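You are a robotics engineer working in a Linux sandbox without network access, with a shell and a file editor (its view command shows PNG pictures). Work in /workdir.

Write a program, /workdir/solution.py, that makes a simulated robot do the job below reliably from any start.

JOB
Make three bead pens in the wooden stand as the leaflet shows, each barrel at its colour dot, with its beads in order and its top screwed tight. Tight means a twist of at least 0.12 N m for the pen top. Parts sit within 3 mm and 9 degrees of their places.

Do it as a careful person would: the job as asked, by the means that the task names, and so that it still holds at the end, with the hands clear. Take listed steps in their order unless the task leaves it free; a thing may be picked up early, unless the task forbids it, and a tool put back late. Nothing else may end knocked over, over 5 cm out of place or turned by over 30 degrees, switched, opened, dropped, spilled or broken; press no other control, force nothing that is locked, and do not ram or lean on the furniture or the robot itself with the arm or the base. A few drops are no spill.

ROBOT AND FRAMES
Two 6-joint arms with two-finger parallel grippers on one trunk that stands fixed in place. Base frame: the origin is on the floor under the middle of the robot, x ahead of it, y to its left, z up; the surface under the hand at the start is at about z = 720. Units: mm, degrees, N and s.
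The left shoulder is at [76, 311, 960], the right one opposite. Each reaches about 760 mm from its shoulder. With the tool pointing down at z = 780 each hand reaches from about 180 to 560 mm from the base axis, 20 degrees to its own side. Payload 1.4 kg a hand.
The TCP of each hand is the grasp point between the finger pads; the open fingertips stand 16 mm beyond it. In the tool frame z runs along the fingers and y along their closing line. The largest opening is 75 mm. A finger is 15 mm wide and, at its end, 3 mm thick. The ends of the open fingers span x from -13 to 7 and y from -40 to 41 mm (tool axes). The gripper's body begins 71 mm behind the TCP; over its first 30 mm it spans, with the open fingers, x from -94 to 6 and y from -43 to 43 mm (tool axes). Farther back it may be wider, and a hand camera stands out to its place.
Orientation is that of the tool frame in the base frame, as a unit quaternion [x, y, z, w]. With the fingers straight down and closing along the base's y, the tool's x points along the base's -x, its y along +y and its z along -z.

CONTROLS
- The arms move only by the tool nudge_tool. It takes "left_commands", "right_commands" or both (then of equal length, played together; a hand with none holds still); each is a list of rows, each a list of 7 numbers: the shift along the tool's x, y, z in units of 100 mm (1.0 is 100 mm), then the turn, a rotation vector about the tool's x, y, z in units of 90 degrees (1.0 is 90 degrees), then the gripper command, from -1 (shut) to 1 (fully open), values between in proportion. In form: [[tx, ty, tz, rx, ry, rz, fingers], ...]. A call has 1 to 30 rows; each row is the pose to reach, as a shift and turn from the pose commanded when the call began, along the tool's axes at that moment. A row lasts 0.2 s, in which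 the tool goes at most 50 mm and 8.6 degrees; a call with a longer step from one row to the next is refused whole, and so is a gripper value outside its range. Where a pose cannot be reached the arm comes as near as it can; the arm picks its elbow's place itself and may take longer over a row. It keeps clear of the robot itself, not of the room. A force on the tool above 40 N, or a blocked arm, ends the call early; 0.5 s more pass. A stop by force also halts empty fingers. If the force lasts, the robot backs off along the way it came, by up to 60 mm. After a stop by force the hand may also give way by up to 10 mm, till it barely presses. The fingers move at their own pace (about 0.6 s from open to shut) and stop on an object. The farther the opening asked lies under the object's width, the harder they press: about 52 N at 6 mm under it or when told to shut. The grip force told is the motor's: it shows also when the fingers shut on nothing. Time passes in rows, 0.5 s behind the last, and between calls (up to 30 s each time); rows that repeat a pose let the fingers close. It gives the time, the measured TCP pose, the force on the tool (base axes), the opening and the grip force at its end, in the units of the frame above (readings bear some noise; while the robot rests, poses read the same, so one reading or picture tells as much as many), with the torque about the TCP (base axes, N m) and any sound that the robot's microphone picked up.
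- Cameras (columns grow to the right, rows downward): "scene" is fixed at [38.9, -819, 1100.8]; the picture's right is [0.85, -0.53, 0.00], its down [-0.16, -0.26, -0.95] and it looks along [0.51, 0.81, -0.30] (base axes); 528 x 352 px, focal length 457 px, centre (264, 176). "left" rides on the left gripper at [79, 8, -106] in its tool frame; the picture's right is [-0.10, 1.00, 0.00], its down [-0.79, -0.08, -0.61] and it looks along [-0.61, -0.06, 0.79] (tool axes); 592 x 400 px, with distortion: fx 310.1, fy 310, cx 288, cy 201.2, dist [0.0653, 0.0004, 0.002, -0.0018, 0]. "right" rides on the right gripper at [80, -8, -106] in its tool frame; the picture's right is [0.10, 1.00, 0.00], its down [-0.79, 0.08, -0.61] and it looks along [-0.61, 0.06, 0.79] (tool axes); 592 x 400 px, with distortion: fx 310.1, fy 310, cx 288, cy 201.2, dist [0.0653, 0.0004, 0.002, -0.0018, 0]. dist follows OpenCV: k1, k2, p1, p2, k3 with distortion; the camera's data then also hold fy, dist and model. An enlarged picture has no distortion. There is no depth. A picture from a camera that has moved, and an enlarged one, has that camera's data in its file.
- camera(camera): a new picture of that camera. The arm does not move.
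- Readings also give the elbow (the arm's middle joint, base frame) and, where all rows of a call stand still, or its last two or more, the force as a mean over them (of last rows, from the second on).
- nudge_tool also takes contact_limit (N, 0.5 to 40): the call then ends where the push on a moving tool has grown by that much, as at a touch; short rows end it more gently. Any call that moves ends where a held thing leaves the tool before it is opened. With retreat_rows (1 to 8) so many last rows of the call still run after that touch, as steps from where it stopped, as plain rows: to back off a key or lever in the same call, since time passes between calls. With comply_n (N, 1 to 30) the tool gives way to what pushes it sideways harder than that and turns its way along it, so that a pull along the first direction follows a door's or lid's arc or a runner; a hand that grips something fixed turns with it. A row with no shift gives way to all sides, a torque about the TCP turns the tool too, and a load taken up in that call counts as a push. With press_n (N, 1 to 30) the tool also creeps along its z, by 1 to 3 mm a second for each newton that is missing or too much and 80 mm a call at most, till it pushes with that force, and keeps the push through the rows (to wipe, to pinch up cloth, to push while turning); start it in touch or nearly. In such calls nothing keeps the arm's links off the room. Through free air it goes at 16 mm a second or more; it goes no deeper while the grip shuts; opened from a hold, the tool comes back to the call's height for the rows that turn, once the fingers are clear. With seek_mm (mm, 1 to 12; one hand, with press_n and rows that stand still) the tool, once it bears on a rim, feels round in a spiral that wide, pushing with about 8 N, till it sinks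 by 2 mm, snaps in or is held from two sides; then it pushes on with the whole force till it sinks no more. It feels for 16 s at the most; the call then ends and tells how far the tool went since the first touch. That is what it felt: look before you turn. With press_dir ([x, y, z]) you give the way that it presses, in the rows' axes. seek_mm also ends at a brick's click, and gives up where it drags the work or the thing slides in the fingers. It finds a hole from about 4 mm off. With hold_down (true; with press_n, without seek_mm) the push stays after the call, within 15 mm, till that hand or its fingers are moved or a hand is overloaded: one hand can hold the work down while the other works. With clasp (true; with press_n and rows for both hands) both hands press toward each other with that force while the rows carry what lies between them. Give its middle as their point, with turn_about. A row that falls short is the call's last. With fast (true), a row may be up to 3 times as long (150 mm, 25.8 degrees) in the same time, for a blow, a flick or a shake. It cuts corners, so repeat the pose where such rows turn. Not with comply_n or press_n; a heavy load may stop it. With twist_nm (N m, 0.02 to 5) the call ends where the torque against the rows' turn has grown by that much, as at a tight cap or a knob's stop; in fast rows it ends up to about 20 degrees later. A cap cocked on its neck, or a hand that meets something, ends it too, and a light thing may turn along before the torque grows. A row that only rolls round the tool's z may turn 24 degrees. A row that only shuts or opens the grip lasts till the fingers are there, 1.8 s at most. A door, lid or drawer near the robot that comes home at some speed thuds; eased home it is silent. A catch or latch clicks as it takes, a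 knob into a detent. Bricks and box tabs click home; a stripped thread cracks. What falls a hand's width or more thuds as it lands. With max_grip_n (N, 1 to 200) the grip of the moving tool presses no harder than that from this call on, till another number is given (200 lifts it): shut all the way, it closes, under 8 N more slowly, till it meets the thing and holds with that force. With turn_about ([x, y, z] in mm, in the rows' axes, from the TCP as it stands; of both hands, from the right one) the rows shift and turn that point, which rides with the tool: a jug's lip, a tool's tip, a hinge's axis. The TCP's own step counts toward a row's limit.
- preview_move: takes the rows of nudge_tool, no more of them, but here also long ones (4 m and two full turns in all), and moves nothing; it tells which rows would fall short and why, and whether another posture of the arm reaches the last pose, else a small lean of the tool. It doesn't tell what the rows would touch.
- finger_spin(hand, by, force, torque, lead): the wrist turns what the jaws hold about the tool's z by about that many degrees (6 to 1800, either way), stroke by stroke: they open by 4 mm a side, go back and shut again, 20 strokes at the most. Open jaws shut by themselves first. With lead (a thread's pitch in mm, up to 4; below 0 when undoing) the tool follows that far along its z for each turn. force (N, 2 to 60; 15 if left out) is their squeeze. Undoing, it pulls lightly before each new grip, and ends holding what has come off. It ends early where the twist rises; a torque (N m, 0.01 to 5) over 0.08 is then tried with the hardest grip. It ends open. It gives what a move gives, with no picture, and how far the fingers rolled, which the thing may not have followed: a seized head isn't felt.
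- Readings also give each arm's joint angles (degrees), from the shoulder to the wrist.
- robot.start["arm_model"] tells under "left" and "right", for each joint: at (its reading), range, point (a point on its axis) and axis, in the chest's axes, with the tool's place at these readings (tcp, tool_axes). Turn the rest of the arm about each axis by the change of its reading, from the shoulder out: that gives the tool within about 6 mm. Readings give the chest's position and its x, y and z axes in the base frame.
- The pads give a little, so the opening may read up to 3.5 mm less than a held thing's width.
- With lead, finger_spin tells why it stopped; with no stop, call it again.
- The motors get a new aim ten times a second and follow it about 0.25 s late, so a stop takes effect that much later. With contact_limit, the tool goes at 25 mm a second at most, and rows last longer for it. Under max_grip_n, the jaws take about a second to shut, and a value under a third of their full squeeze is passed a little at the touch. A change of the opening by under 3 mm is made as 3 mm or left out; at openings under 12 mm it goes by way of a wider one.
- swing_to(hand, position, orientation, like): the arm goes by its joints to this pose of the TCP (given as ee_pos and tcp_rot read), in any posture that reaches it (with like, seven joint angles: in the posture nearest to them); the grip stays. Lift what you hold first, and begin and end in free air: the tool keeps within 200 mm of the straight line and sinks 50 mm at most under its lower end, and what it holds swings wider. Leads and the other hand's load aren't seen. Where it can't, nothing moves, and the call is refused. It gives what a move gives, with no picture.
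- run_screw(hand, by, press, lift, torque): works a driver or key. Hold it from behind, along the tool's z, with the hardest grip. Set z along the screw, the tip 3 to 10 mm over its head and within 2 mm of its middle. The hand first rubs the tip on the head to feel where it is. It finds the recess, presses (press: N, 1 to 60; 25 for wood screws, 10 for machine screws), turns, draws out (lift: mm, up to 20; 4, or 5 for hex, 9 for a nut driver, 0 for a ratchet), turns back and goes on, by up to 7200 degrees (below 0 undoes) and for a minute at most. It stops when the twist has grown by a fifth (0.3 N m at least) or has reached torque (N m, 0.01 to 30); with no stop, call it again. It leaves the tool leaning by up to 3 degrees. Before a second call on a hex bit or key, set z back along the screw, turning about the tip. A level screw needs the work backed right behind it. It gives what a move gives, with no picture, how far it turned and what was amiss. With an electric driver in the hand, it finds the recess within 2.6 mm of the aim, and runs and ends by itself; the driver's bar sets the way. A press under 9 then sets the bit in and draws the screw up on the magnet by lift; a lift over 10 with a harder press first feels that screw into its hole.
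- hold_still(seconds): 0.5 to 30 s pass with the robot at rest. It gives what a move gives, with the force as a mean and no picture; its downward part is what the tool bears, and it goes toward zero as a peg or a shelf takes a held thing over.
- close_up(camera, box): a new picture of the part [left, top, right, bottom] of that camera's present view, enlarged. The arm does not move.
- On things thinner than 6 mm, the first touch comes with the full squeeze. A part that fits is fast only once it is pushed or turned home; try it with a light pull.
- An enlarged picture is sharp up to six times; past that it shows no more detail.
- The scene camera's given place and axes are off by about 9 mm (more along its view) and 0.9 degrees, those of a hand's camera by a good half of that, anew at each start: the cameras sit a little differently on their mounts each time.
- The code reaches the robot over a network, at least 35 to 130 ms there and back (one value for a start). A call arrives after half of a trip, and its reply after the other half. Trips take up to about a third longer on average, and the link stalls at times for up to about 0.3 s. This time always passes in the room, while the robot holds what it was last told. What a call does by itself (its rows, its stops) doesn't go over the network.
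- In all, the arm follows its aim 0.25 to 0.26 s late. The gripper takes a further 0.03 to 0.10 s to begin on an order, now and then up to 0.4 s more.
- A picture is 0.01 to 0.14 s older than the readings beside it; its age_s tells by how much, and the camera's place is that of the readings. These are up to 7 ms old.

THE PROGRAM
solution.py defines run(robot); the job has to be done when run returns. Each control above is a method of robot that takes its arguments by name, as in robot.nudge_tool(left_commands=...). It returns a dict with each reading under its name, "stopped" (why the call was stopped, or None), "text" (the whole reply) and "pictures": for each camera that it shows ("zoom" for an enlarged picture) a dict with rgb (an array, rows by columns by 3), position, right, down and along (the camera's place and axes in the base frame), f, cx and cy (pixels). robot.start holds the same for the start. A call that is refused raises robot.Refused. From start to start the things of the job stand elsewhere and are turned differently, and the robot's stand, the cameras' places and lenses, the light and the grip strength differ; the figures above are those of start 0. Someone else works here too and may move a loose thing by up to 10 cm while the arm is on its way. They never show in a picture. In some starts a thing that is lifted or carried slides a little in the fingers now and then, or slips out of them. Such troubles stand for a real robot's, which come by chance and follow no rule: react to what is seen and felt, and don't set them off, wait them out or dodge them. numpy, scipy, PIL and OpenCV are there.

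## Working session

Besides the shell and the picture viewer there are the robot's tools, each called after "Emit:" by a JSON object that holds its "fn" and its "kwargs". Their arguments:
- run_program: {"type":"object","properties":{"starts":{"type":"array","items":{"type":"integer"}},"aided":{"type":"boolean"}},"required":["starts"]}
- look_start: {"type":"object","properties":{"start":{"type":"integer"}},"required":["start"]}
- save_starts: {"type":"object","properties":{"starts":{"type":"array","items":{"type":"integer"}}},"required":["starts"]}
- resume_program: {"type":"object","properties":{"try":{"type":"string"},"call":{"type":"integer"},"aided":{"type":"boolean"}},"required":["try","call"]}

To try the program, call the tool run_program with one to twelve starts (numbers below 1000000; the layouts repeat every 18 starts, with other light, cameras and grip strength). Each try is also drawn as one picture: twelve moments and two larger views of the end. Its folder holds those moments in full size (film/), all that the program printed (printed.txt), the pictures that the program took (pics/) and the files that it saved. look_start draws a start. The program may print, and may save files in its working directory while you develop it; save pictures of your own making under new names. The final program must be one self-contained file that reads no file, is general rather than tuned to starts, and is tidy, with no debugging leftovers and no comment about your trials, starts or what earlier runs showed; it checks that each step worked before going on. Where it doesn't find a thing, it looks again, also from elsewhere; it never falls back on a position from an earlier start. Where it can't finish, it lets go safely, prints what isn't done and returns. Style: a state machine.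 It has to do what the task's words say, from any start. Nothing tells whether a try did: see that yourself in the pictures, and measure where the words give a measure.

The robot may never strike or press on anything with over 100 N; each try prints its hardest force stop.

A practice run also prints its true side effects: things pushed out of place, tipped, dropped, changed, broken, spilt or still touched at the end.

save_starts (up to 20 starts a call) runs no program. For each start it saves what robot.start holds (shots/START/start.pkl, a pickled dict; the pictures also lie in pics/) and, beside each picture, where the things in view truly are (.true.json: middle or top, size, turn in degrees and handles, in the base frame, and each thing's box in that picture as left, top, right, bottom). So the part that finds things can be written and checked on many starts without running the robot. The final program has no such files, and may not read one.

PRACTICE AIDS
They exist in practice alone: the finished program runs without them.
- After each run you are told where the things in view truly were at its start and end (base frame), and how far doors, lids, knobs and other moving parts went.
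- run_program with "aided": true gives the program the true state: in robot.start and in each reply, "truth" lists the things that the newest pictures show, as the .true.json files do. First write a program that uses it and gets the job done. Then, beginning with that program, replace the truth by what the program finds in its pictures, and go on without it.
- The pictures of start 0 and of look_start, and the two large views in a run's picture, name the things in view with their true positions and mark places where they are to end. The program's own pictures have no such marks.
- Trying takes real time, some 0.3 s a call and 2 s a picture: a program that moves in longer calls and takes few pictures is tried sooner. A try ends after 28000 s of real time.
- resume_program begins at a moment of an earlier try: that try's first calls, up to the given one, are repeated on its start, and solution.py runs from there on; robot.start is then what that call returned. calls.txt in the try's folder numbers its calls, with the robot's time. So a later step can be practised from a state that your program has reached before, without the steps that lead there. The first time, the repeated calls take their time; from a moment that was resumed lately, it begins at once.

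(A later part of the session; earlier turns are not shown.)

Emit:
{"fn": "run_program", "kwargs": {"starts": [90,92,93,95,96,97,100,101,102,103,106,107], "aided": true}}

```text
start 90: the program ran to its end; ended at 2393 s after 1723 calls; force stops 0; side effects: none; picture: runs/040_start90/film.png
truly, at the start (base frame, mm): pen barrel middle [595.0, -370.0, 796.0], turned -90.0 degrees; round bead middle [465.0, 195.0, 733.0], turned -90.0 degrees; faceted bead middle [428.0, -328.0, 733.0], turned 148.0 degrees; flat bead middle [405.0, 250.0, 730.0], turned -90.0 degrees; round bead middle [540.0, 159.0, 733.0], turned -65.0 degrees; pen barrel middle [595.0, -270.0, 796.0], turned -90.0 degrees; round bead middle [375.0, -276.0, 733.0], turned -122.0 degrees; flat bead middle [427.0, 107.0, 730.0], turned 34.0 degrees; round bead middle [575.0, 245.0, 733.0], turned -3.0 degrees; faceted bead middle [488.0, 84.0, 733.0], turned -115.0 degrees; pen barrel middle [595.0, -320.0, 796.0], turned -90.0 degrees; faceted bead middle [434.0, 198.0, 733.0], turned -176.0 degrees; round bead middle [525.0, 195.0, 733.0], turned -90.0 degrees; round bead middle [442.0, -445.0, 733.0], turned -83.0 degrees; flat bead middle [473.0, 233.0, 730.0], turned 78.0 degrees; pen top middle [435.0, 0.0, 733.0], turned 177.0 degrees
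truly, at the end (base frame, mm): pen barrel middle [516.0, 19.0, 802.0], turned -87.0 degrees; round bead middle [515.0, 19.0, 823.0], turned -121.0 degrees; faceted bead middle [515.0, 19.0, 837.0], turned -174.0 degrees; flat bead middle [515.0, 19.0, 848.0], turned -133.0 degrees; round bead middle [515.0, 19.0, 859.0], turned 176.0 degrees; pen barrel middle [515.0, -50.0, 802.0], turned -42.0 degrees; round bead middle [514.0, -50.0, 823.0], turned -82.0 degrees; flat bead middle [514.0, -50.0, 834.0], turned 21.0 degrees; round bead middle [513.0, -50.0, 845.0], turned -48.0 degrees; faceted bead middle [513.0, -50.0, 859.0], turned -59.0 degrees; pen barrel middle [515.0, -121.0, 802.0], turned -65.0 degrees; faceted bead middle [514.0, -120.0, 823.0], turned -178.0 degrees; round bead middle [514.0, -120.0, 837.0], turned -128.0 degrees; round bead middle [513.0, -120.0, 851.0], turned -31.0 degrees; flat bead middle [513.0, -120.0, 862.0], turned 50.0 degrees; pen top middle [512.0, -49.0, 872.0], turned 91.0 degrees
Trouble: the yellow part does not go on the purple pen
Trouble: the yellow part does not go on the purple pen
Trouble: the black part has turned in the fingers

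start 92: the program ran to its end; ended at 2955 s after 1906 calls; force stops 0; side effects: none; picture: runs/040_start92/film.png
truly, at the start (base frame, mm): pen barrel middle [495.0, -370.0, 796.0], turned -90.0 degrees; round bead middle [365.0, 195.0, 733.0], turned -90.0 degrees; flat bead middle [307.0, 313.0, 730.0], turned 136.0 degrees; round bead middle [479.0, 130.0, 733.0], turned 74.0 degrees; pen barrel middle [495.0, -270.0, 796.0], turned -90.0 degrees; round bead middle [289.0, -215.0, 733.0], turned -54.0 degrees; flat bead middle [314.0, 98.0, 730.0], turned -4.0 degrees; round bead middle [465.0, 306.0, 733.0], turned 20.0 degrees; faceted bead middle [365.0, 140.0, 733.0], turned -90.0 degrees; pen barrel middle [495.0, -320.0, 796.0], turned -90.0 degrees; faceted bead middle [305.0, 195.0, 733.0], turned -90.0 degrees; round bead middle [403.0, 173.0, 733.0], turned -68.0 degrees; flat bead middle [342.0, 272.0, 730.0], turned -172.0 degrees; pen top middle [248.0, 78.0, 726.0], turned -85.0 degrees; pen top middle [301.0, -23.0, 733.0], turned 83.0 degrees; pen top middle [275.0, -65.0, 733.0], turned -27.0 degrees
truly, at the end (base frame, mm): pen barrel middle [416.0, 21.0, 802.0], turned -62.0 degrees; round bead middle [413.0, -51.0, 845.0], turned -128.0 degrees; flat bead middle [415.0, 22.0, 848.0], turned 73.0 degrees; round bead middle [415.0, 23.0, 859.0], turned 42.0 degrees; pen barrel middle [414.0, -51.0, 802.0], turned -30.0 degrees; flat bead middle [413.0, -51.0, 834.0], turned -22.0 degrees; round bead middle [416.0, 22.0, 823.0], turned -35.0 degrees; faceted bead middle [412.0, -51.0, 859.0], turned -110.0 degrees; pen barrel middle [415.0, -121.0, 802.0], turned -58.0 degrees; faceted bead middle [414.0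, -121.0, 823.0], turned -114.0 degrees; round bead middle [413.0, -120.0, 837.0], turned -92.0 degrees; round bead middle [413.0, -120.0, 851.0], turned -60.0 degrees; flat bead middle [413.0, -120.0, 862.0], turned 156.0 degrees; pen top middle [412.0, -121.0, 872.0], turned -79.0 degrees; pen top middle [414.0, 24.0, 872.0], turned -67.0 degrees; pen top middle [411.0, -51.0, 872.0], turned -82.0 degrees
Trouble: the blue part did not come between the fingers
Trouble: the rod of the teal pen is not to be seen
Trouble: the rod of the teal pen is not to be seen
Trouble: the top part did not come between the fingers
Trouble: the top part did not come between the fingers
Trouble: the right hand has no room to turn
Trouble: the right hand has no room to turn

start 93: the program ran to its end; ended at 2374 s after 1603 calls; force stops 0; side effects: none; picture: runs/040_start93/film.png
truly, at the start (base frame, mm): pen barrel middle [445.0, -370.0, 796.0], turned -90.0 degrees; round bead middle [317.0, 183.0, 733.0], turned -102.0 degrees; faceted bead middle [239.0, -265.0, 733.0], turned 99.0 degrees; flat bead middle [276.0, 286.0, 730.0], turned -169.0 degrees; round bead middle [427.0, 129.0, 733.0], turned 169.0 degrees; pen barrel middle [445.0, -270.0, 796.0], turned -90.0 degrees; round bead middle [171.0, -226.0, 727.0], turned 78.0 degrees; flat bead middle [255.0, 140.0, 730.0], turned -90.0 degrees; round bead middle [416.0, 282.0, 733.0], turned 57.0 degrees; faceted bead middle [345.0, 99.0, 733.0], turned -44.0 degrees; pen barrel middle [445.0, -320.0, 796.0], turned -90.0 degrees; faceted bead middle [255.0, 195.0, 733.0], turned -90.0 degrees; round bead middle [410.0, 217.0, 733.0], turned -24.0 degrees; flat bead middle [315.0, 250.0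, 730.0], turned -90.0 degrees; pen top middle [275.0, 39.0, 733.0], turned 169.0 degrees; pen top middle [214.0, -42.0, 733.0], turned 110.0 degrees
truly, at the end (base frame, mm): pen barrel middle [365.0, 21.0, 802.0], turned -75.0 degrees; round bead middle [365.0, 22.0, 823.0], turned -108.0 degrees; faceted bead middle [364.0, 22.0, 837.0], turned 154.0 degrees; flat bead middle [364.0, 22.0, 848.0], turned -179.0 degrees; round bead middle [364.0, 21.0, 859.0], turned 147.0 degrees; pen barrel middle [368.0, -48.0, 802.0], turned 26.0 degrees; flat bead middle [369.0, -47.0, 834.0], turned -105.0 degrees; round bead middle [369.0, -47.0, 845.0], turned 5.0 degrees; faceted bead middle [369.0, -47.0, 859.0], turned -41.0 degrees; pen barrel middle [364.0, -121.0, 802.0], turned -56.0 degrees; faceted bead middle [362.0, -121.0, 823.0], turned -111.0 degrees; round bead middle [362.0, -122.0, 837.0], turned -77.0 degrees; round bead middle [361.0, -122.0, 851.0], turned 155.0 degrees; flat bead middle [360.0, -122.0, 862.0], turned -116.0 degrees; pen top middle [370.0, -47.0, 872.0], turned 52.0 degrees; pen top middle [360.0, -122.0, 874.0], turned 142.0 degrees
Trouble: the pink barrel is not where it was
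Trouble: the green part is not where it was
Trouble: the teal part is not where it was
Trouble: no clear way for the right arm
Trouble: no clear way for the right arm
Trouble: no clear way for the left arm
Trouble: no clear way for the left arm
Trouble: no clear way for the left arm
Trouble: no clear way for the left arm
Trouble: no clear way for the left arm
Trouble: no clear way for the left arm
ABORT too many troubles

start 95: the program ran to its end; ended at 2202 s after 1479 calls; force stops 0; side effects: none; picture: runs/040_start95/film.png
truly, at the start (base frame, mm): pen barrel middle [495.0, -320.0, 796.0], turned -90.0 degrees; round bead middle [395.0, 225.0, 733.0], turned -137.0 degrees; faceted bead middle [300.0, -260.0, 733.0], turned -90.0 degrees; flat bead middle [309.0, 336.0, 730.0], turned -150.0 degrees; round bead middle [476.0, 155.0, 733.0], turned 60.0 degrees; pen barrel middle [495.0, -220.0, 796.0], turned -90.0 degrees; round bead middle [340.0, -229.0, 733.0], turned -105.0 degrees; flat bead middle [321.0, 197.0, 730.0], turned 115.0 degrees; round bead middle [455.0, 331.0, 733.0], turned 25.0 degrees; faceted bead middle [379.0, 163.0, 733.0], turned 18.0 degrees; pen barrel middle [495.0, -270.0, 796.0], turned -90.0 degrees; faceted bead middle [331.0, 266.0, 733.0], turned -50.0 degrees; round bead middle [455.0, 237.0, 733.0], turned -38.0 degrees; round bead middle [284.0, -296.0, 733.0], turned 145.0 degrees; flat bead middle [355.0, 319.0, 730.0], turned -136.0 degrees; pen top middle [247.0, 125.0, 727.0], turned -19.0 degrees
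truly, at the end (base frame, mm): pen barrel middle [412.0, 70.0, 802.0], turned -79.0 degrees; round bead middle [411.0, 70.0, 823.0], turned -178.0 degrees; faceted bead middle [410.0, 71.0, 837.0], turned -80.0 degrees; flat bead middle [410.0, 71.0, 848.0], turned 153.0 degrees; round bead middle [409.0, 71.0, 859.0], turned 32.0 degrees; pen barrel middle [412.0, -2.0, 802.0], turned -34.0 degrees; round bead middle [411.0, -2.0, 823.0], turned -68.0 degrees; flat bead middle [410.0, -2.0, 834.0], turned 84.0 degrees; round bead middle [410.0, -2.0, 845.0], turned -29.0 degrees; faceted bead middle [409.0, -3.0, 859.0], turned 7.0 degrees; pen barrel middle [414.0, -69.0, 802.0], turned -58.0 degrees; faceted bead middle [413.0, -69.0, 823.0], turned -35.0 degrees; round bead middle [413.0, -68.0, 837.0], turned -83.0 degrees; round bead middle [412.0, -68.0, 851.0], turned 152.0 degrees; flat bead middle [412.0, -68.0, 862.0], turned -112.0 degrees; pen top middle [408.0, -3.0, 872.0], turned -174.0 degrees
Trouble: the top part has turned in the fingers

start 96: the program ran to its end; ended at 2181 s after 1491 calls; force stops 0; side effects: none; picture: runs/040_start96/film.png
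truly, at the start (base frame, mm): pen barrel middle [495.0, -270.0, 796.0], turned -90.0 degrees; round bead middle [383.0, 286.0, 733.0], turned 46.0 degrees; faceted bead middle [267.0, -226.0, 733.0], turned -25.0 degrees; flat bead middle [323.0, 376.0, 730.0], turned -17.0 degrees; round bead middle [473.0, 266.0, 733.0], turned 143.0 degrees; pen barrel middle [495.0, -170.0, 796.0], turned -90.0 degrees; round bead middle [271.0, -93.0, 733.0], turned -89.0 degrees; flat bead middle [298.0, 197.0, 730.0], turned 26.0 degrees; round bead middle [439.0, 423.0, 733.0], turned 9.0 degrees; faceted bead middle [365.0, 198.0, 733.0], turned 22.0 degrees; pen barrel middle [495.0, -220.0, 796.0], turned -90.0 degrees; faceted bead middle [293.0, 312.0, 733.0], turned -6.0 degrees; round bead middle [418.0, 331.0, 733.0], turned -4.0 degrees; round bead middle [238.0, -286.0, 727.0], turned -64.0 degrees; flat bead middle [366.0, 369.0, 730.0], turned -76.0 degrees; pen top middle [325.0, 120.0, 733.0], turned 163.0 degrees
truly, at the end (base frame, mm): pen barrel middle [413.0, 122.0, 802.0], turned -66.0 degrees; round bead middle [412.0, 122.0, 823.0], turned 14.0 degrees; faceted bead middle [412.0, 122.0, 837.0], turned 4.0 degrees; flat bead middle [411.0, 123.0, 848.0], turned -70.0 degrees; round bead middle [411.0, 122.0, 859.0], turned -176.0 degrees; pen barrel middle [416.0, 49.0, 802.0], turned -67.0 degrees; round bead middle [416.0, 49.0, 823.0], turned -77.0 degrees; flat bead middle [416.0, 48.0, 834.0], turned 4.0 degrees; round bead middle [417.0, 48.0, 845.0], turned -55.0 degrees; faceted bead middle [416.0, 47.0, 859.0], turned -3.0 degrees; pen barrel middle [415.0, -19.0, 802.0], turned -62.0 degrees; faceted bead middle [415.0, -19.0, 823.0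], turned -25.0 degrees; round bead middle [415.0, -18.0, 837.0], turned -76.0 degrees; round bead middle [415.0, -18.0, 851.0], turned -66.0 degrees; flat bead middle [414.0, -18.0, 862.0], turned -164.0 degrees; pen top middle [417.0, 47.0, 872.0], turned 38.0 degrees
Trouble: the purple part did not come between the fingers

start 97: the program ran to its end; ended at 2006 s after 1384 calls; force stops 0; side effects: none; picture: runs/040_start97/film.png
truly, at the start (base frame, mm): pen barrel middle [495.0, -320.0, 796.0], turned -90.0 degrees; round bead middle [365.0, 245.0, 733.0], turned -90.0 degrees; faceted bead middle [260.0, -293.0, 733.0], turned 19.0 degrees; flat bead middle [328.0, 272.0, 730.0], turned -65.0 degrees; round bead middle [454.0, 184.0, 733.0], turned -109.0 degrees; pen barrel middle [495.0, -220.0, 796.0], turned -90.0 degrees; round bead middle [245.0, -203.0, 727.0], turned -180.0 degrees; flat bead middle [318.0, 162.0, 730.0], turned -91.0 degrees; round bead middle [393.0, 299.0, 733.0], turned 89.0 degrees; faceted bead middle [365.0, 190.0, 733.0], turned -90.0 degrees; pen barrel middle [495.0, -270.0, 796.0], turned -90.0 degrees; faceted bead middle [323.0, 206.0, 733.0], turned 144.0 degrees; round bead middle [472.0, 242.0, 733.0], turned -148.0 degrees; flat bead middle [351.0, 364.0, 730.0], turned 82.0 degrees; pen top middle [267.0, 91.0, 733.0], turned 60.0 degrees; pen top middle [258.0, 23.0, 733.0], turned -48.0 degrees
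truly, at the end (base frame, mm): pen barrel middle [415.0, 73.0, 802.0], turned -68.0 degrees; round bead middle [419.0, -1.0, 845.0], turned -125.0 degrees; flat bead middle [419.0, -1.0, 834.0], turned -117.0 degrees; round bead middle [414.0, 75.0, 859.0], turned -141.0 degrees; pen barrel middle [418.0, 0.0, 802.0], turned -38.0 degrees; flat bead middle [415.0, 75.0, 848.0], turned -113.0 degrees; round bead middle [415.0, 74.0, 823.0], turned 41.0 degrees; faceted bead middle [420.0, -2.0, 859.0], turned -138.0 degrees; pen barrel middle [416.0, -70.0, 802.0], turned -64.0 degrees; faceted bead middle [416.0, -70.0, 823.0], turned 126.0 degrees; round bead middle [416.0, -70.0, 837.0], turned 155.0 degrees; round bead middle [416.0, -70.0, 851.0], turned 147.0 degrees; flat bead middle [416.0, -70.0, 862.0], turned 3.0 degrees; pen top middle [416.0, -70.0, 872.0], turned -83.0 degrees; pen top middle [421.0, -2.0, 872.0], turned -147.0 degrees; yellow t-shirt middle [440.0, 590.0, 752.0], its own corners (two of the hem, then the upper outer ends) [[444.0, 511.0, 721.0], [441.0, 583.0, 721.0], [543.0, 629.0, 721.0], [364.0, 529.0, 721.0]], the middle of its top edge [465.0, 684.0, 722.0], 21% lying open

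start 100: the program ran to its end; ended at 2601 s after 1788 calls; force stops 0; side effects: none; picture: runs/040_start100/film.png
truly, at the start (base frame, mm): pen barrel middle [595.0, -220.0, 796.0], turned -90.0 degrees; round bead middle [465.0, 345.0, 733.0], turned -90.0 degrees; faceted bead middle [368.0, -154.0, 733.0], turned 180.0 degrees; flat bead middle [425.0, 400.0, 730.0], turned -179.0 degrees; round bead middle [552.0, 258.0, 733.0], turned -172.0 degrees; pen barrel middle [595.0, -120.0, 796.0], turned -90.0 degrees; round bead middle [371.0, -118.0, 733.0], turned 126.0 degrees; flat bead middle [405.0, 290.0, 730.0], turned -90.0 degrees; round bead middle [574.0, 425.0, 733.0], turned -170.0 degrees; faceted bead middle [465.0, 290.0, 733.0], turned -90.0 degrees; pen barrel middle [595.0, -170.0, 796.0], turned -90.0 degrees; faceted bead middle [415.0, 352.0, 733.0], turned -96.0 degrees; round bead middle [580.0, 306.0, 733.0], turned -137.0 degrees; round bead middle [447.0, -266.0, 733.0], turned 25.0 degrees; flat bead middle [500.0, 455.0, 730.0], turned 146.0 degrees; pen top middle [393.0, 193.0, 733.0], turned 28.0 degrees
truly, at the end (base frame, mm): pen barrel middle [516.0, 171.0, 802.0], turned -81.0 degrees; round bead middle [516.0, 170.0, 823.0], turned -133.0 degrees; faceted bead middle [516.0, 170.0, 837.0], turned -121.0 degrees; flat bead middle [516.0, 102.0, 834.0], turned 123.0 degrees; round bead middle [516.0, 170.0, 859.0], turned 159.0 degrees; pen barrel middle [517.0, 102.0, 802.0], turned -81.0 degrees; round bead middle [516.0, 102.0, 823.0], turned 147.0 degrees; flat bead middle [516.0, 170.0, 848.0], turned -122.0 degrees; round bead middle [516.0, 102.0, 845.0], turned 142.0 degrees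; faceted bead middle [516.0, 102.0, 859.0], turned -124.0 degrees; pen barrel middle [516.0, 30.0, 802.0], turned -73.0 degrees; faceted bead middle [515.0, 30.0, 823.0], turned -138.0 degrees; round bead middle [515.0, 30.0, 837.0], turned -178.0 degrees; round bead middle [515.0, 29.0, 851.0], turned 73.0 degrees; flat bead middle [515.0, 29.0, 862.0], turned 173.0 degrees; pen top middle [516.0, 102.0, 872.0], turned -107.0 degrees
Trouble: the top part did not come between the fingers
Trouble: the top part did not come between the fingers

start 101: the program ran to its end; ended at 2352 s after 1504 calls; force stops 0; side effects: none; picture: runs/040_start101/film.png
truly, at the start (base frame, mm): pen barrel middle [445.0, -270.0, 796.0], turned -90.0 degrees; round bead middle [315.0, 295.0, 733.0], turned -90.0 degrees; faceted bead middle [197.0, -189.0, 728.0], turned 0.0 degrees; round bead middle [403.0, 202.0, 733.0], turned -23.0 degrees; pen barrel middle [445.0, -170.0, 796.0], turned -90.0 degrees; round bead middle [237.0, -127.0, 733.0], turned 160.0 degrees; flat bead middle [277.0, 187.0, 730.0], turned -111.0 degrees; round bead middle [420.0, 403.0, 733.0], turned -167.0 degrees; faceted bead middle [320.0, 216.0, 733.0], turned 96.0 degrees; pen barrel middle [445.0, -220.0, 796.0], turned -90.0 degrees; faceted bead middle [255.0, 295.0, 733.0], turned -90.0 degrees; round bead middle [408.0, 286.0, 733.0], turned -91.0 degrees; round bead middle [259.0, -327.0, 733.0], turned -64.0 degrees; pen top middle [289.0, 127.0, 733.0], turned -52.0 degrees; pen top middle [227.0, 108.0, 733.0], turned -103.0 degrees; pen top middle [276.0, 6.0, 733.0], turned -161.0 degrees
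truly, at the end (base frame, mm): round bead middle [360.0, 51.0, 845.0], turned -140.0 degrees; round bead middle [361.0, 122.0, 859.0], turned -48.0 degrees; round bead middle [361.0, 51.0, 823.0], turned 165.0 degrees; flat bead middle [361.0, 51.0, 834.0], turned -116.0 degrees; round bead middle [362.0, 122.0, 823.0], turned 129.0 degrees; faceted bead middle [360.0, 51.0, 859.0], turned 89.0 degrees; pen barrel middle [365.0, -21.0, 802.0], turned -58.0 degrees; faceted bead middle [365.0, -22.0, 823.0], turned -98.0 degrees; round bead middle [366.0, -22.0, 837.0], turned -147.0 degrees; round bead middle [365.0, -22.0, 851.0], turned -47.0 degrees; flat bead middle [365.0, -22.0, 862.0], turned 81.0 degrees; pen top middle [365.0, -22.0, 874.0], turned -62.0 degrees; pen top middle [359.0, 51.0, 874.0], turned -123.0 degrees; pen top middle [361.0, 123.0, 872.0], turned 24.0 degrees; pen stand middle [364.0, 49.0, 746.0], turned -90.0 degrees; project board middle [345.0, 50.0, 738.0], turned -90.0 degrees
Trouble: the blue part is not where it was
Trouble: no clear way for the left arm
Trouble: no clear way for the left arm
Trouble: no clear way for the left arm
Trouble: no clear way for the left arm
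Trouble: no clear way for the left arm
Trouble: no clear way for the left arm
Trouble: no clear way for the left arm
Trouble: no clear way for the left arm
Trouble: no clear way for the left arm
Trouble: no clear way for the left arm
ABORT too many troubles

start 102: the program ran to its end; ended at 2718 s after 2127 calls; force stops 0; side effects: none; picture: runs/040_start102/film.png
truly, at the start (base frame, mm): pen barrel middle [595.0, -320.0, 796.0], turned -90.0 degrees; round bead middle [452.0, 261.0, 733.0], turned 149.0 degrees; faceted bead middle [431.0, -299.0, 733.0], turned 21.0 degrees; flat bead middle [435.0, 377.0, 730.0], turned 160.0 degrees; round bead middle [562.0, 184.0, 733.0], turned -52.0 degrees; pen barrel middle [595.0, -220.0, 796.0], turned -90.0 degrees; round bead middle [396.0, -168.0, 733.0], turned 98.0 degrees; flat bead middle [410.0, 158.0, 730.0], turned -22.0 degrees; round bead middle [511.0, 356.0, 733.0], turned -141.0 degrees; faceted bead middle [490.0, 179.0, 733.0], turned -163.0 degrees; pen barrel middle [595.0, -270.0, 796.0], turned -90.0 degrees; faceted bead middle [418.0, 280.0, 733.0], turned 12.0 degrees; round bead middle [510.0, 274.0, 733.0], turned 30.0 degrees; round bead middle [356.0, -392.0, 733.0], turned -9.0 degrees; flat bead middle [465.0, 300.0, 730.0], turned -90.0 degrees; pen top middle [342.0, 124.0, 727.0], turned -63.0 degrees
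truly, at the end (base frame, mm): pen barrel middle [513.0, 70.0, 802.0], turned -71.0 degrees; round bead middle [511.0, 1.0, 845.0], turned 130.0 degrees; flat bead middle [511.0, 71.0, 848.0], turned 110.0 degrees; round bead middle [511.0, 71.0, 859.0], turned -59.0 degrees; pen barrel middle [513.0, 0.0, 802.0], turned -38.0 degrees; flat bead middle [512.0, 1.0, 834.0], turned -50.0 degrees; faceted bead middle [511.0, 2.0, 859.0], turned 145.0 degrees; pen barrel middle [515.0, -69.0, 802.0], turned -62.0 degrees; faceted bead middle [515.0, -68.0, 823.0], turned -69.0 degrees; round bead middle [515.0, -68.0, 837.0], turned -39.0 degrees; round bead middle [515.0, -68.0, 851.0], turned 15.0 degrees; flat bead middle [515.0, -67.0, 862.0], turned -157.0 degrees; pen top middle [515.0, -67.0, 872.0], turned -102.0 degrees; pen top middle [510.0, 72.0, 872.0], turned -154.0 degrees; pen top middle [510.0, 2.0, 872.0], turned 156.0 degrees; yellow t-shirt middle [540.0, 590.0, 752.0], its own corners (two of the hem, then the upper outer ends) [[544.0, 511.0, 721.0], [541.0, 583.0, 721.0], [643.0, 629.0, 721.0], [464.0, 529.0, 721.0]], the middle of its top edge [565.0, 684.0, 722.0], 21% lying open
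Trouble: the white part does not go on the pink pen
Trouble: the white part does not go on the pink pen

start 103: the program ran to its end; ended at 2282 s after 1514 calls; force stops 0; side effects: none; picture: runs/040_start103/film.png
truly, at the start (base frame, mm): pen barrel middle [445.0, -220.0, 796.0], turned -90.0 degrees; round bead middle [315.0, 345.0, 733.0], turned -90.0 degrees; faceted bead middle [293.0, -167.0, 733.0], turned -134.0 degrees; flat bead middle [262.0, 497.0, 730.0], turned -53.0 degrees; round bead middle [402.0, 292.0, 733.0], turned -3.0 degrees; pen barrel middle [445.0, -120.0, 796.0], turned -90.0 degrees; flat bead middle [264.0, 280.0, 730.0], turned 17.0 degrees; round bead middle [406.0, 483.0, 733.0], turned -78.0 degrees; faceted bead middle [315.0, 290.0, 733.0], turned -90.0 degrees; pen barrel middle [445.0, -170.0, 796.0], turned -90.0 degrees; faceted bead middle [267.0, 326.0, 733.0], turned -66.0 degrees; round bead middle [375.0, 345.0, 733.0], turned -90.0 degrees; round bead middle [259.0, -280.0, 733.0], turned 137.0 degrees; flat bead middle [344.0, 449.0, 730.0], turned -99.0 degrees; pen top middle [292.0, 149.0, 733.0], turned -115.0 degrees; pen top middle [285.0, 65.0, 733.0], turned -36.0 degrees
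truly, at the end (base frame, mm): pen barrel middle [362.0, 170.0, 802.0], turned -79.0 degrees; round bead middle [362.0, 101.0, 845.0], turned -180.0 degrees; faceted bead middle [360.0, 171.0, 837.0], turned -122.0 degrees; flat bead middle [362.0, 101.0, 834.0], turned -134.0 degrees; round bead middle [359.0, 171.0, 859.0], turned -34.0 degrees; pen barrel middle [363.0, 100.0, 802.0], turned -68.0 degrees; round bead middle [362.0, 101.0, 823.0], turned 48.0 degrees; flat bead middle [360.0, 171.0, 848.0], turned 0.0 degrees; round bead middle [361.0, 170.0, 823.0], turned -136.0 degrees; faceted bead middle [361.0, 102.0, 859.0], turned 133.0 degrees; pen barrel middle [364.0, 28.0, 802.0], turned -56.0 degrees; faceted bead middle [365.0, 28.0, 823.0], turned -86.0 degrees; round bead middle [365.0, 27.0, 837.0], turned -156.0 degrees; round bead middle [364.0, 26.0, 851.0], turned 136.0 degrees; flat bead middle [365.0, 26.0, 862.0], turned 158.0 degrees; pen top middle [365.0, 26.0, 872.0], turned -178.0 degrees

start 106: the program ran to its end; ended at 2726 s after 1920 calls; force stops 1, the hardest at 40 N; side effects: none; picture: runs/040_start106/film.png
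truly, at the start (base frame, mm): pen barrel middle [595.0, -420.0, 796.0], turned -90.0 degrees; round bead middle [465.0, 145.0, 733.0], turned -90.0 degrees; faceted bead middle [370.0, -363.0, 733.0], turned -42.0 degrees; flat bead middle [407.0, 255.0, 730.0], turned -121.0 degrees; round bead middle [485.0, 41.0, 733.0], turned -119.0 degrees; pen barrel middle [595.0, -320.0, 796.0], turned -90.0 degrees; round bead middle [445.0, -324.0, 733.0], turned -160.0 degrees; flat bead middle [392.0, 34.0, 730.0], turned -157.0 degrees; round bead middle [577.0, 176.0, 733.0], turned 75.0 degrees; faceted bead middle [465.0, 90.0, 733.0], turned -90.0 degrees; pen barrel middle [595.0, -370.0, 796.0], turned -90.0 degrees; faceted bead middle [424.0, 157.0, 733.0], turned -62.0 degrees; round bead middle [509.0, 110.0, 733.0], turned 155.0 degrees; round bead middle [444.0, -497.0, 733.0], turned -155.0 degrees; flat bead middle [465.0, 200.0, 730.0], turned -90.0 degrees; pen top middle [345.0, -73.0, 726.0], turned 106.0 degrees
truly, at the end (base frame, mm): pen barrel middle [524.0, -27.0, 802.0], turned -85.0 degrees; round bead middle [524.0, -26.0, 823.0], turned -105.0 degrees; faceted bead middle [523.0, -26.0, 837.0], turned 3.0 degrees; flat bead middle [523.0, -25.0, 848.0], turned -148.0 degrees; round bead middle [523.0, -25.0, 859.0], turned -146.0 degrees; pen barrel middle [522.0, -99.0, 802.0], turned -72.0 degrees; round bead middle [521.0, -98.0, 823.0], turned -149.0 degrees; flat bead middle [521.0, -98.0, 834.0], turned 165.0 degrees; faceted bead middle [520.0, -98.0, 859.0], turned -139.0 degrees; pen barrel middle [522.0, -170.0, 802.0], turned -95.0 degrees; faceted bead middle [521.0, -170.0, 823.0], turned -96.0 degrees; round bead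 middle [520.0, -170.0, 837.0], turned 110.0 degrees; round bead middle [520.0, -170.0, 851.0], turned -131.0 degrees; flat bead middle [520.0, -170.0, 862.0], turned -151.0 degrees; pen top middle [520.0, -170.0, 872.0], turned 81.0 degrees; pen top middle [519.0, -98.0, 872.0], turned 108.0 degrees
Trouble: the top part did not come between the fingers
Trouble: the top part did not come between the fingers
Trouble: the top part is not where it was
Trouble: the fingers did not stay on the top of the purple pen

start 107: the program ran to its end; ended at 2554 s after 1659 calls; force stops 0; side effects: none; picture: runs/040_start107/film.png
truly, at the start (base frame, mm): pen barrel middle [545.0, -270.0, 796.0], turned -90.0 degrees; round bead middle [432.0, 318.0, 733.0], turned -4.0 degrees; faceted bead middle [397.0, -234.0, 733.0], turned -26.0 degrees; flat bead middle [350.0, 399.0, 730.0], turned 3.0 degrees; round bead middle [515.0, 217.0, 733.0], turned 36.0 degrees; pen barrel middle [545.0, -170.0, 796.0], turned -90.0 degrees; round bead middle [311.0, -174.0, 733.0], turned -72.0 degrees; flat bead middle [389.0, 197.0, 730.0], turned -59.0 degrees; round bead middle [467.0, 383.0, 733.0], turned 92.0 degrees; faceted bead middle [434.0, 225.0, 733.0], turned -81.0 degrees; pen barrel middle [545.0, -220.0, 796.0], turned -90.0 degrees; faceted bead middle [355.0, 295.0, 733.0], turned -90.0 degrees; round bead middle [518.0, 280.0, 733.0], turned 5.0 degrees; round bead middle [309.0, -266.0, 733.0], turned 143.0 degrees; flat bead middle [415.0, 350.0, 730.0], turned -90.0 degrees; pen top middle [294.0, 81.0, 727.0], turned 100.0 degrees
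truly, at the end (base frame, mm): pen barrel middle [466.0, 118.0, 802.0], turned -70.0 degrees; round bead middle [466.0, 117.0, 823.0], turned -44.0 degrees; faceted bead middle [465.0, 116.0, 837.0], turned -9.0 degrees; flat bead middle [470.0, 48.0, 834.0], turned -72.0 degrees; round bead middle [465.0, 116.0, 859.0], turned 16.0 degrees; pen barrel middle [469.0, 49.0, 802.0], turned -86.0 degrees; flat bead middle [465.0, 116.0, 848.0], turned -82.0 degrees; round bead middle [470.0, 48.0, 845.0], turned 26.0 degrees; faceted bead middle [471.0, 48.0, 859.0], turned -147.0 degrees; pen barrel middle [466.0, -19.0, 802.0], turned -61.0 degrees; faceted bead middle [467.0, -18.0, 823.0], turned -132.0 degrees; round bead middle [466.0, -17.0, 837.0], turned -31.0 degrees; round bead middle [466.0, -17.0, 851.0], turned 175.0 degrees; flat bead middle [466.0, -17.0, 862.0], turned -175.0 degrees; pen top middle [466.0, -17.0, 872.0], turned -156.0 degrees; pen top middle [472.0, 48.0, 872.0], turned -38.0 degrees
Trouble: the white part is not where it was
Trouble: the top part did not come between the fingers
Trouble: the top part did not come between the fingers
```

```bash
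cd /workdir; for s in 93 101; do echo == $s; grep -n -m1 -B14 -A34 "no clear way" runs/040_start$s/dbg.txt | cut -c1-170; done
```

```text
== 93
595- 966   bead below 0.64 [-0.6 -0.5]
596- 966   rod left 0.71 0.00 [0.2 0.2]
597- 966   measure [ 0.2  1.7 -0.1] hold [ 0.5 -0.1  0.3] tip [-3.2 -2.7 -1.7] rel [ 0.4 -1.2  5.3] res [0.2]
598- 969  sunk True [-1.4  3.3  2.8]
599- 971   held own 0.60 fingers 0.80 [-1.2  0.1] arc 3.08 [-0.4  0.1] depth -0.5
600- 971   bead below 0.60 [-0.6  0.1]
601- 971   bead below 0.75 [-0.5 -0.5]
602- 971   measure [0.2 1.2 0.1] hold [ 0.6 -0.1 -0.2] tip [-2.5 -2.2 -1.7] rel [-0.2  0.  -4.1] res [0.4]
603- 973 STATE check purple top 1451.80
604- 974 check top 0.84 [ 1.5 -1.8] gap 0.31
605- 974 STATE choose purple top 1451.80
606- 974 STATE screw pink None 1451.80
607- 974 merit 0.17
608- 974 stance right 0.00 5.00 40.00 -50.00
609: 975 TROUBLE no clear way for the right arm
610- 975 STATE recover pink None 1459.90
611- 975 STATE leave pink None 1459.90
612- 978 STATE inspect pink None 1467.10
613- 984 pen moved pink [ 0.5 -1.9 -0. ]
614- 984 pen moved teal [ 2.8  2.6 -0. ]
615- 984 pen moved purple [-1.3 -0.8 -0. ]
616- 988 check top 0.60 [0.7 0.4] gap 0.20
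617- 988 STATE resume pink None 1487.40
618- 988 STATE choose pink None 1487.40
619- 988 STATE screw pink None 1487.40
620- 988 merit 0.17
621- 988 stance right 0.00 5.00 40.00 -50.00
622- 989 TROUBLE no clear way for the right arm
623- 989 STATE recover pink None 1495.50
624- 989 STATE leave pink None 1495.50
625- 992 STATE inspect pink None 1500.70
626- 998 pen moved pink [-0.3 -2.  -0. ]
627- 998 pen moved teal [ 2.2  1.9 -0. ]
628- 998 pen moved purple [-1.6 -1.2 -0. ]
629-1002 check top 0.58 [0.7 0.7] gap 0.20
630-1002 STATE resume pink None 1521.10
631-1002 STATE choose pink None 1521.10
632-1002 STATE screw pink None 1521.10
633-1002 merit 0.17
634-1002 stance left 10.00 5.00 60.00 -30.00
635-1002 TROUBLE no clear way for the left arm
636-1002 STATE recover pink None 1521.10
637-1002 STATE leave pink None 1521.10
638-1005 STATE inspect pink None 1532.70
639-1011 pen moved pink [-0.  -1.5 -0. ]
640-1011 pen moved teal [ 2.6  2.5 -0. ]
641-1011 pen moved purple [-1.2 -0.6 -0. ]
642-1015 check top 0.62 [1.1 0.4] gap 0.20
643-1015 STATE resume pink None 1553.00
== 101
674-1365 stroke [-1.2 -1.5 -1.1] [-0.6 -1.7 -1.9] 45 M 0.07 w 11.0 [-1.7 -5.2 -0.6] 55.00 10.00 []
675-1367   st [('b', [363.0, 120.0, 802.0], [732.0, 872.0], -77.0)]
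676-1371 stroke [0.4 0.3 0. ] [ 5.1 -0.3  0.6] 45 M 0.23 w 10.8 [-0.2 -5.1 -0.5] 55.00 10.00 []
677-1373   st [('b', [363.0, 120.0, 802.0], [732.0, 872.0], -77.0)]
678-1377 stroke [-0.6 -0.6  1.4] [ 3.8 -0.6  1.2] 45 M 0.27 w 10.8 [-0.5 -5.5  0.4] 55.00 10.00 []
679-1379   st [('b', [363.0, 120.0, 802.0], [732.0, 872.0], -77.0)]
680-1383 stroke [-0.9  0.9 -0.4] [ 4.6 -0.7 -0.4] 45 M 0.25 w 10.8 [-0.6 -7.2 -0.2] 55.00 10.00 []
681-1385   st [('b', [363.0, 120.0, 802.0], [732.0, 872.0], -78.0)]
682-1385 STATE leave pink None 2105.60
683-1396 check top 0.69 [ 2.2 -1.8] gap 0.18
684-1396 STATE choose pink None 2129.10
685-1396 STATE screw teal None 2129.10
686-1396 merit 2.06
687-1396 stance left 10.00 10.00 60.00 -20.00
688:1396 TROUBLE no clear way for the left arm
689-1396 STATE recover teal None 2129.10
690-1396 STATE leave teal None 2129.10
691-1399 STATE inspect teal None 2139.40
692-1405 pen moved pink [-2.4  0.6  0. ]
693-1405 pen moved teal [-6.3  2.8  0. ]
694-1405 pen moved purple [-0.6  0.2  0. ]
695-1408 check top 0.66 [-1.1  0.8] gap 0.23
696-1408 STATE resume teal None 2153.80
697-1408 STATE choose teal None 2153.80
698-1408 STATE screw teal None 2153.80
699-1408 merit 1.92
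700-1408 stance left 10.00 10.00 60.00 -30.00
701-1408 TROUBLE no clear way for the left arm
702-1408 STATE recover teal None 2153.80
703-1408 STATE leave teal None 2153.80
704-1411 STATE inspect teal None 2164.20
705-1417 pen moved pink [-2.6  0.7  0. ]
706-1417 pen moved teal [-0.5  0.6  0. ]
707-1417 pen moved purple [-5.8  3.7  0. ]
708-1420 check top 0.67 [-0.8  0.8] gap 0.22
709-1420 STATE resume teal None 2178.60
710-1420 STATE choose teal None 2178.60
711-1420 STATE screw teal None 2178.60
712-1420 merit 1.92
713-1420 stance left 10.00 10.00 50.00 -20.00
714-1420 TROUBLE no clear way for the left arm
715-1420 STATE recover teal None 2178.60
716-1420 STATE leave teal None 2178.60
717-1423 STATE inspect teal None 2189.20
718-1429 pen moved pink [-2.1  0.8  0. ]
719-1429 pen moved purple [ 3.  -1.6  0. ]
720-1432 check top 0.67 [-1.1  0.8] gap 0.22
721-1432 STATE resume teal None 2203.50
722-1432 STATE choose teal None 2203.50
```

```bash
cd /workdir/dev; cat sc.py | head -30; python3 sc.py '040_*' | cut -c1-420
```

```text
import re,sys,glob
for d in sorted(glob.glob('runs/%s'%sys.argv[1])):
    L=open(d+'/dbg.txt').read().split('\n'); out=None; last=None; lastb=None
    for i,l in enumerate(L):
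        if ' STATE screw' in l:
            if out: print(out)
            out=d[-2:]+' '+l.split()[3]; last=None
        if ' stance ' in l and out: out+=' ['+' '.join(x.replace('.00','') for x in l.split()[2:])+']\n   '
        m=re.search(r'stroke \[(.*?)\] \[(.*?)\] (-?\d+) M (\S+) w (\S+)',l)
        if m and out:
            s=L[i+1]; t=re.search(r"\('t', \[.*?\], \[.*?\], (\S+?)\)",s); b=re.search(r"\('b', \[.*?\], \[.*?\], (\S+?)\)",s)
            y=float(t[1])-float(b[1]) if t and b else None
            dy='?' if y is None or last is None else '%d'%((last-y+40)%360-40)
            last=y
            w=float(m[5])
            out+=' %s/%s:%d%s'%(dy,m[3],round(100*float(m[4])),'' if 10.85<w<11.5 else '(w%.1f)'%w)
        if 'TROUBLE' in l and out: out+=' !!'+l[13:]; print(out); out=None
    if out: print(out)
```

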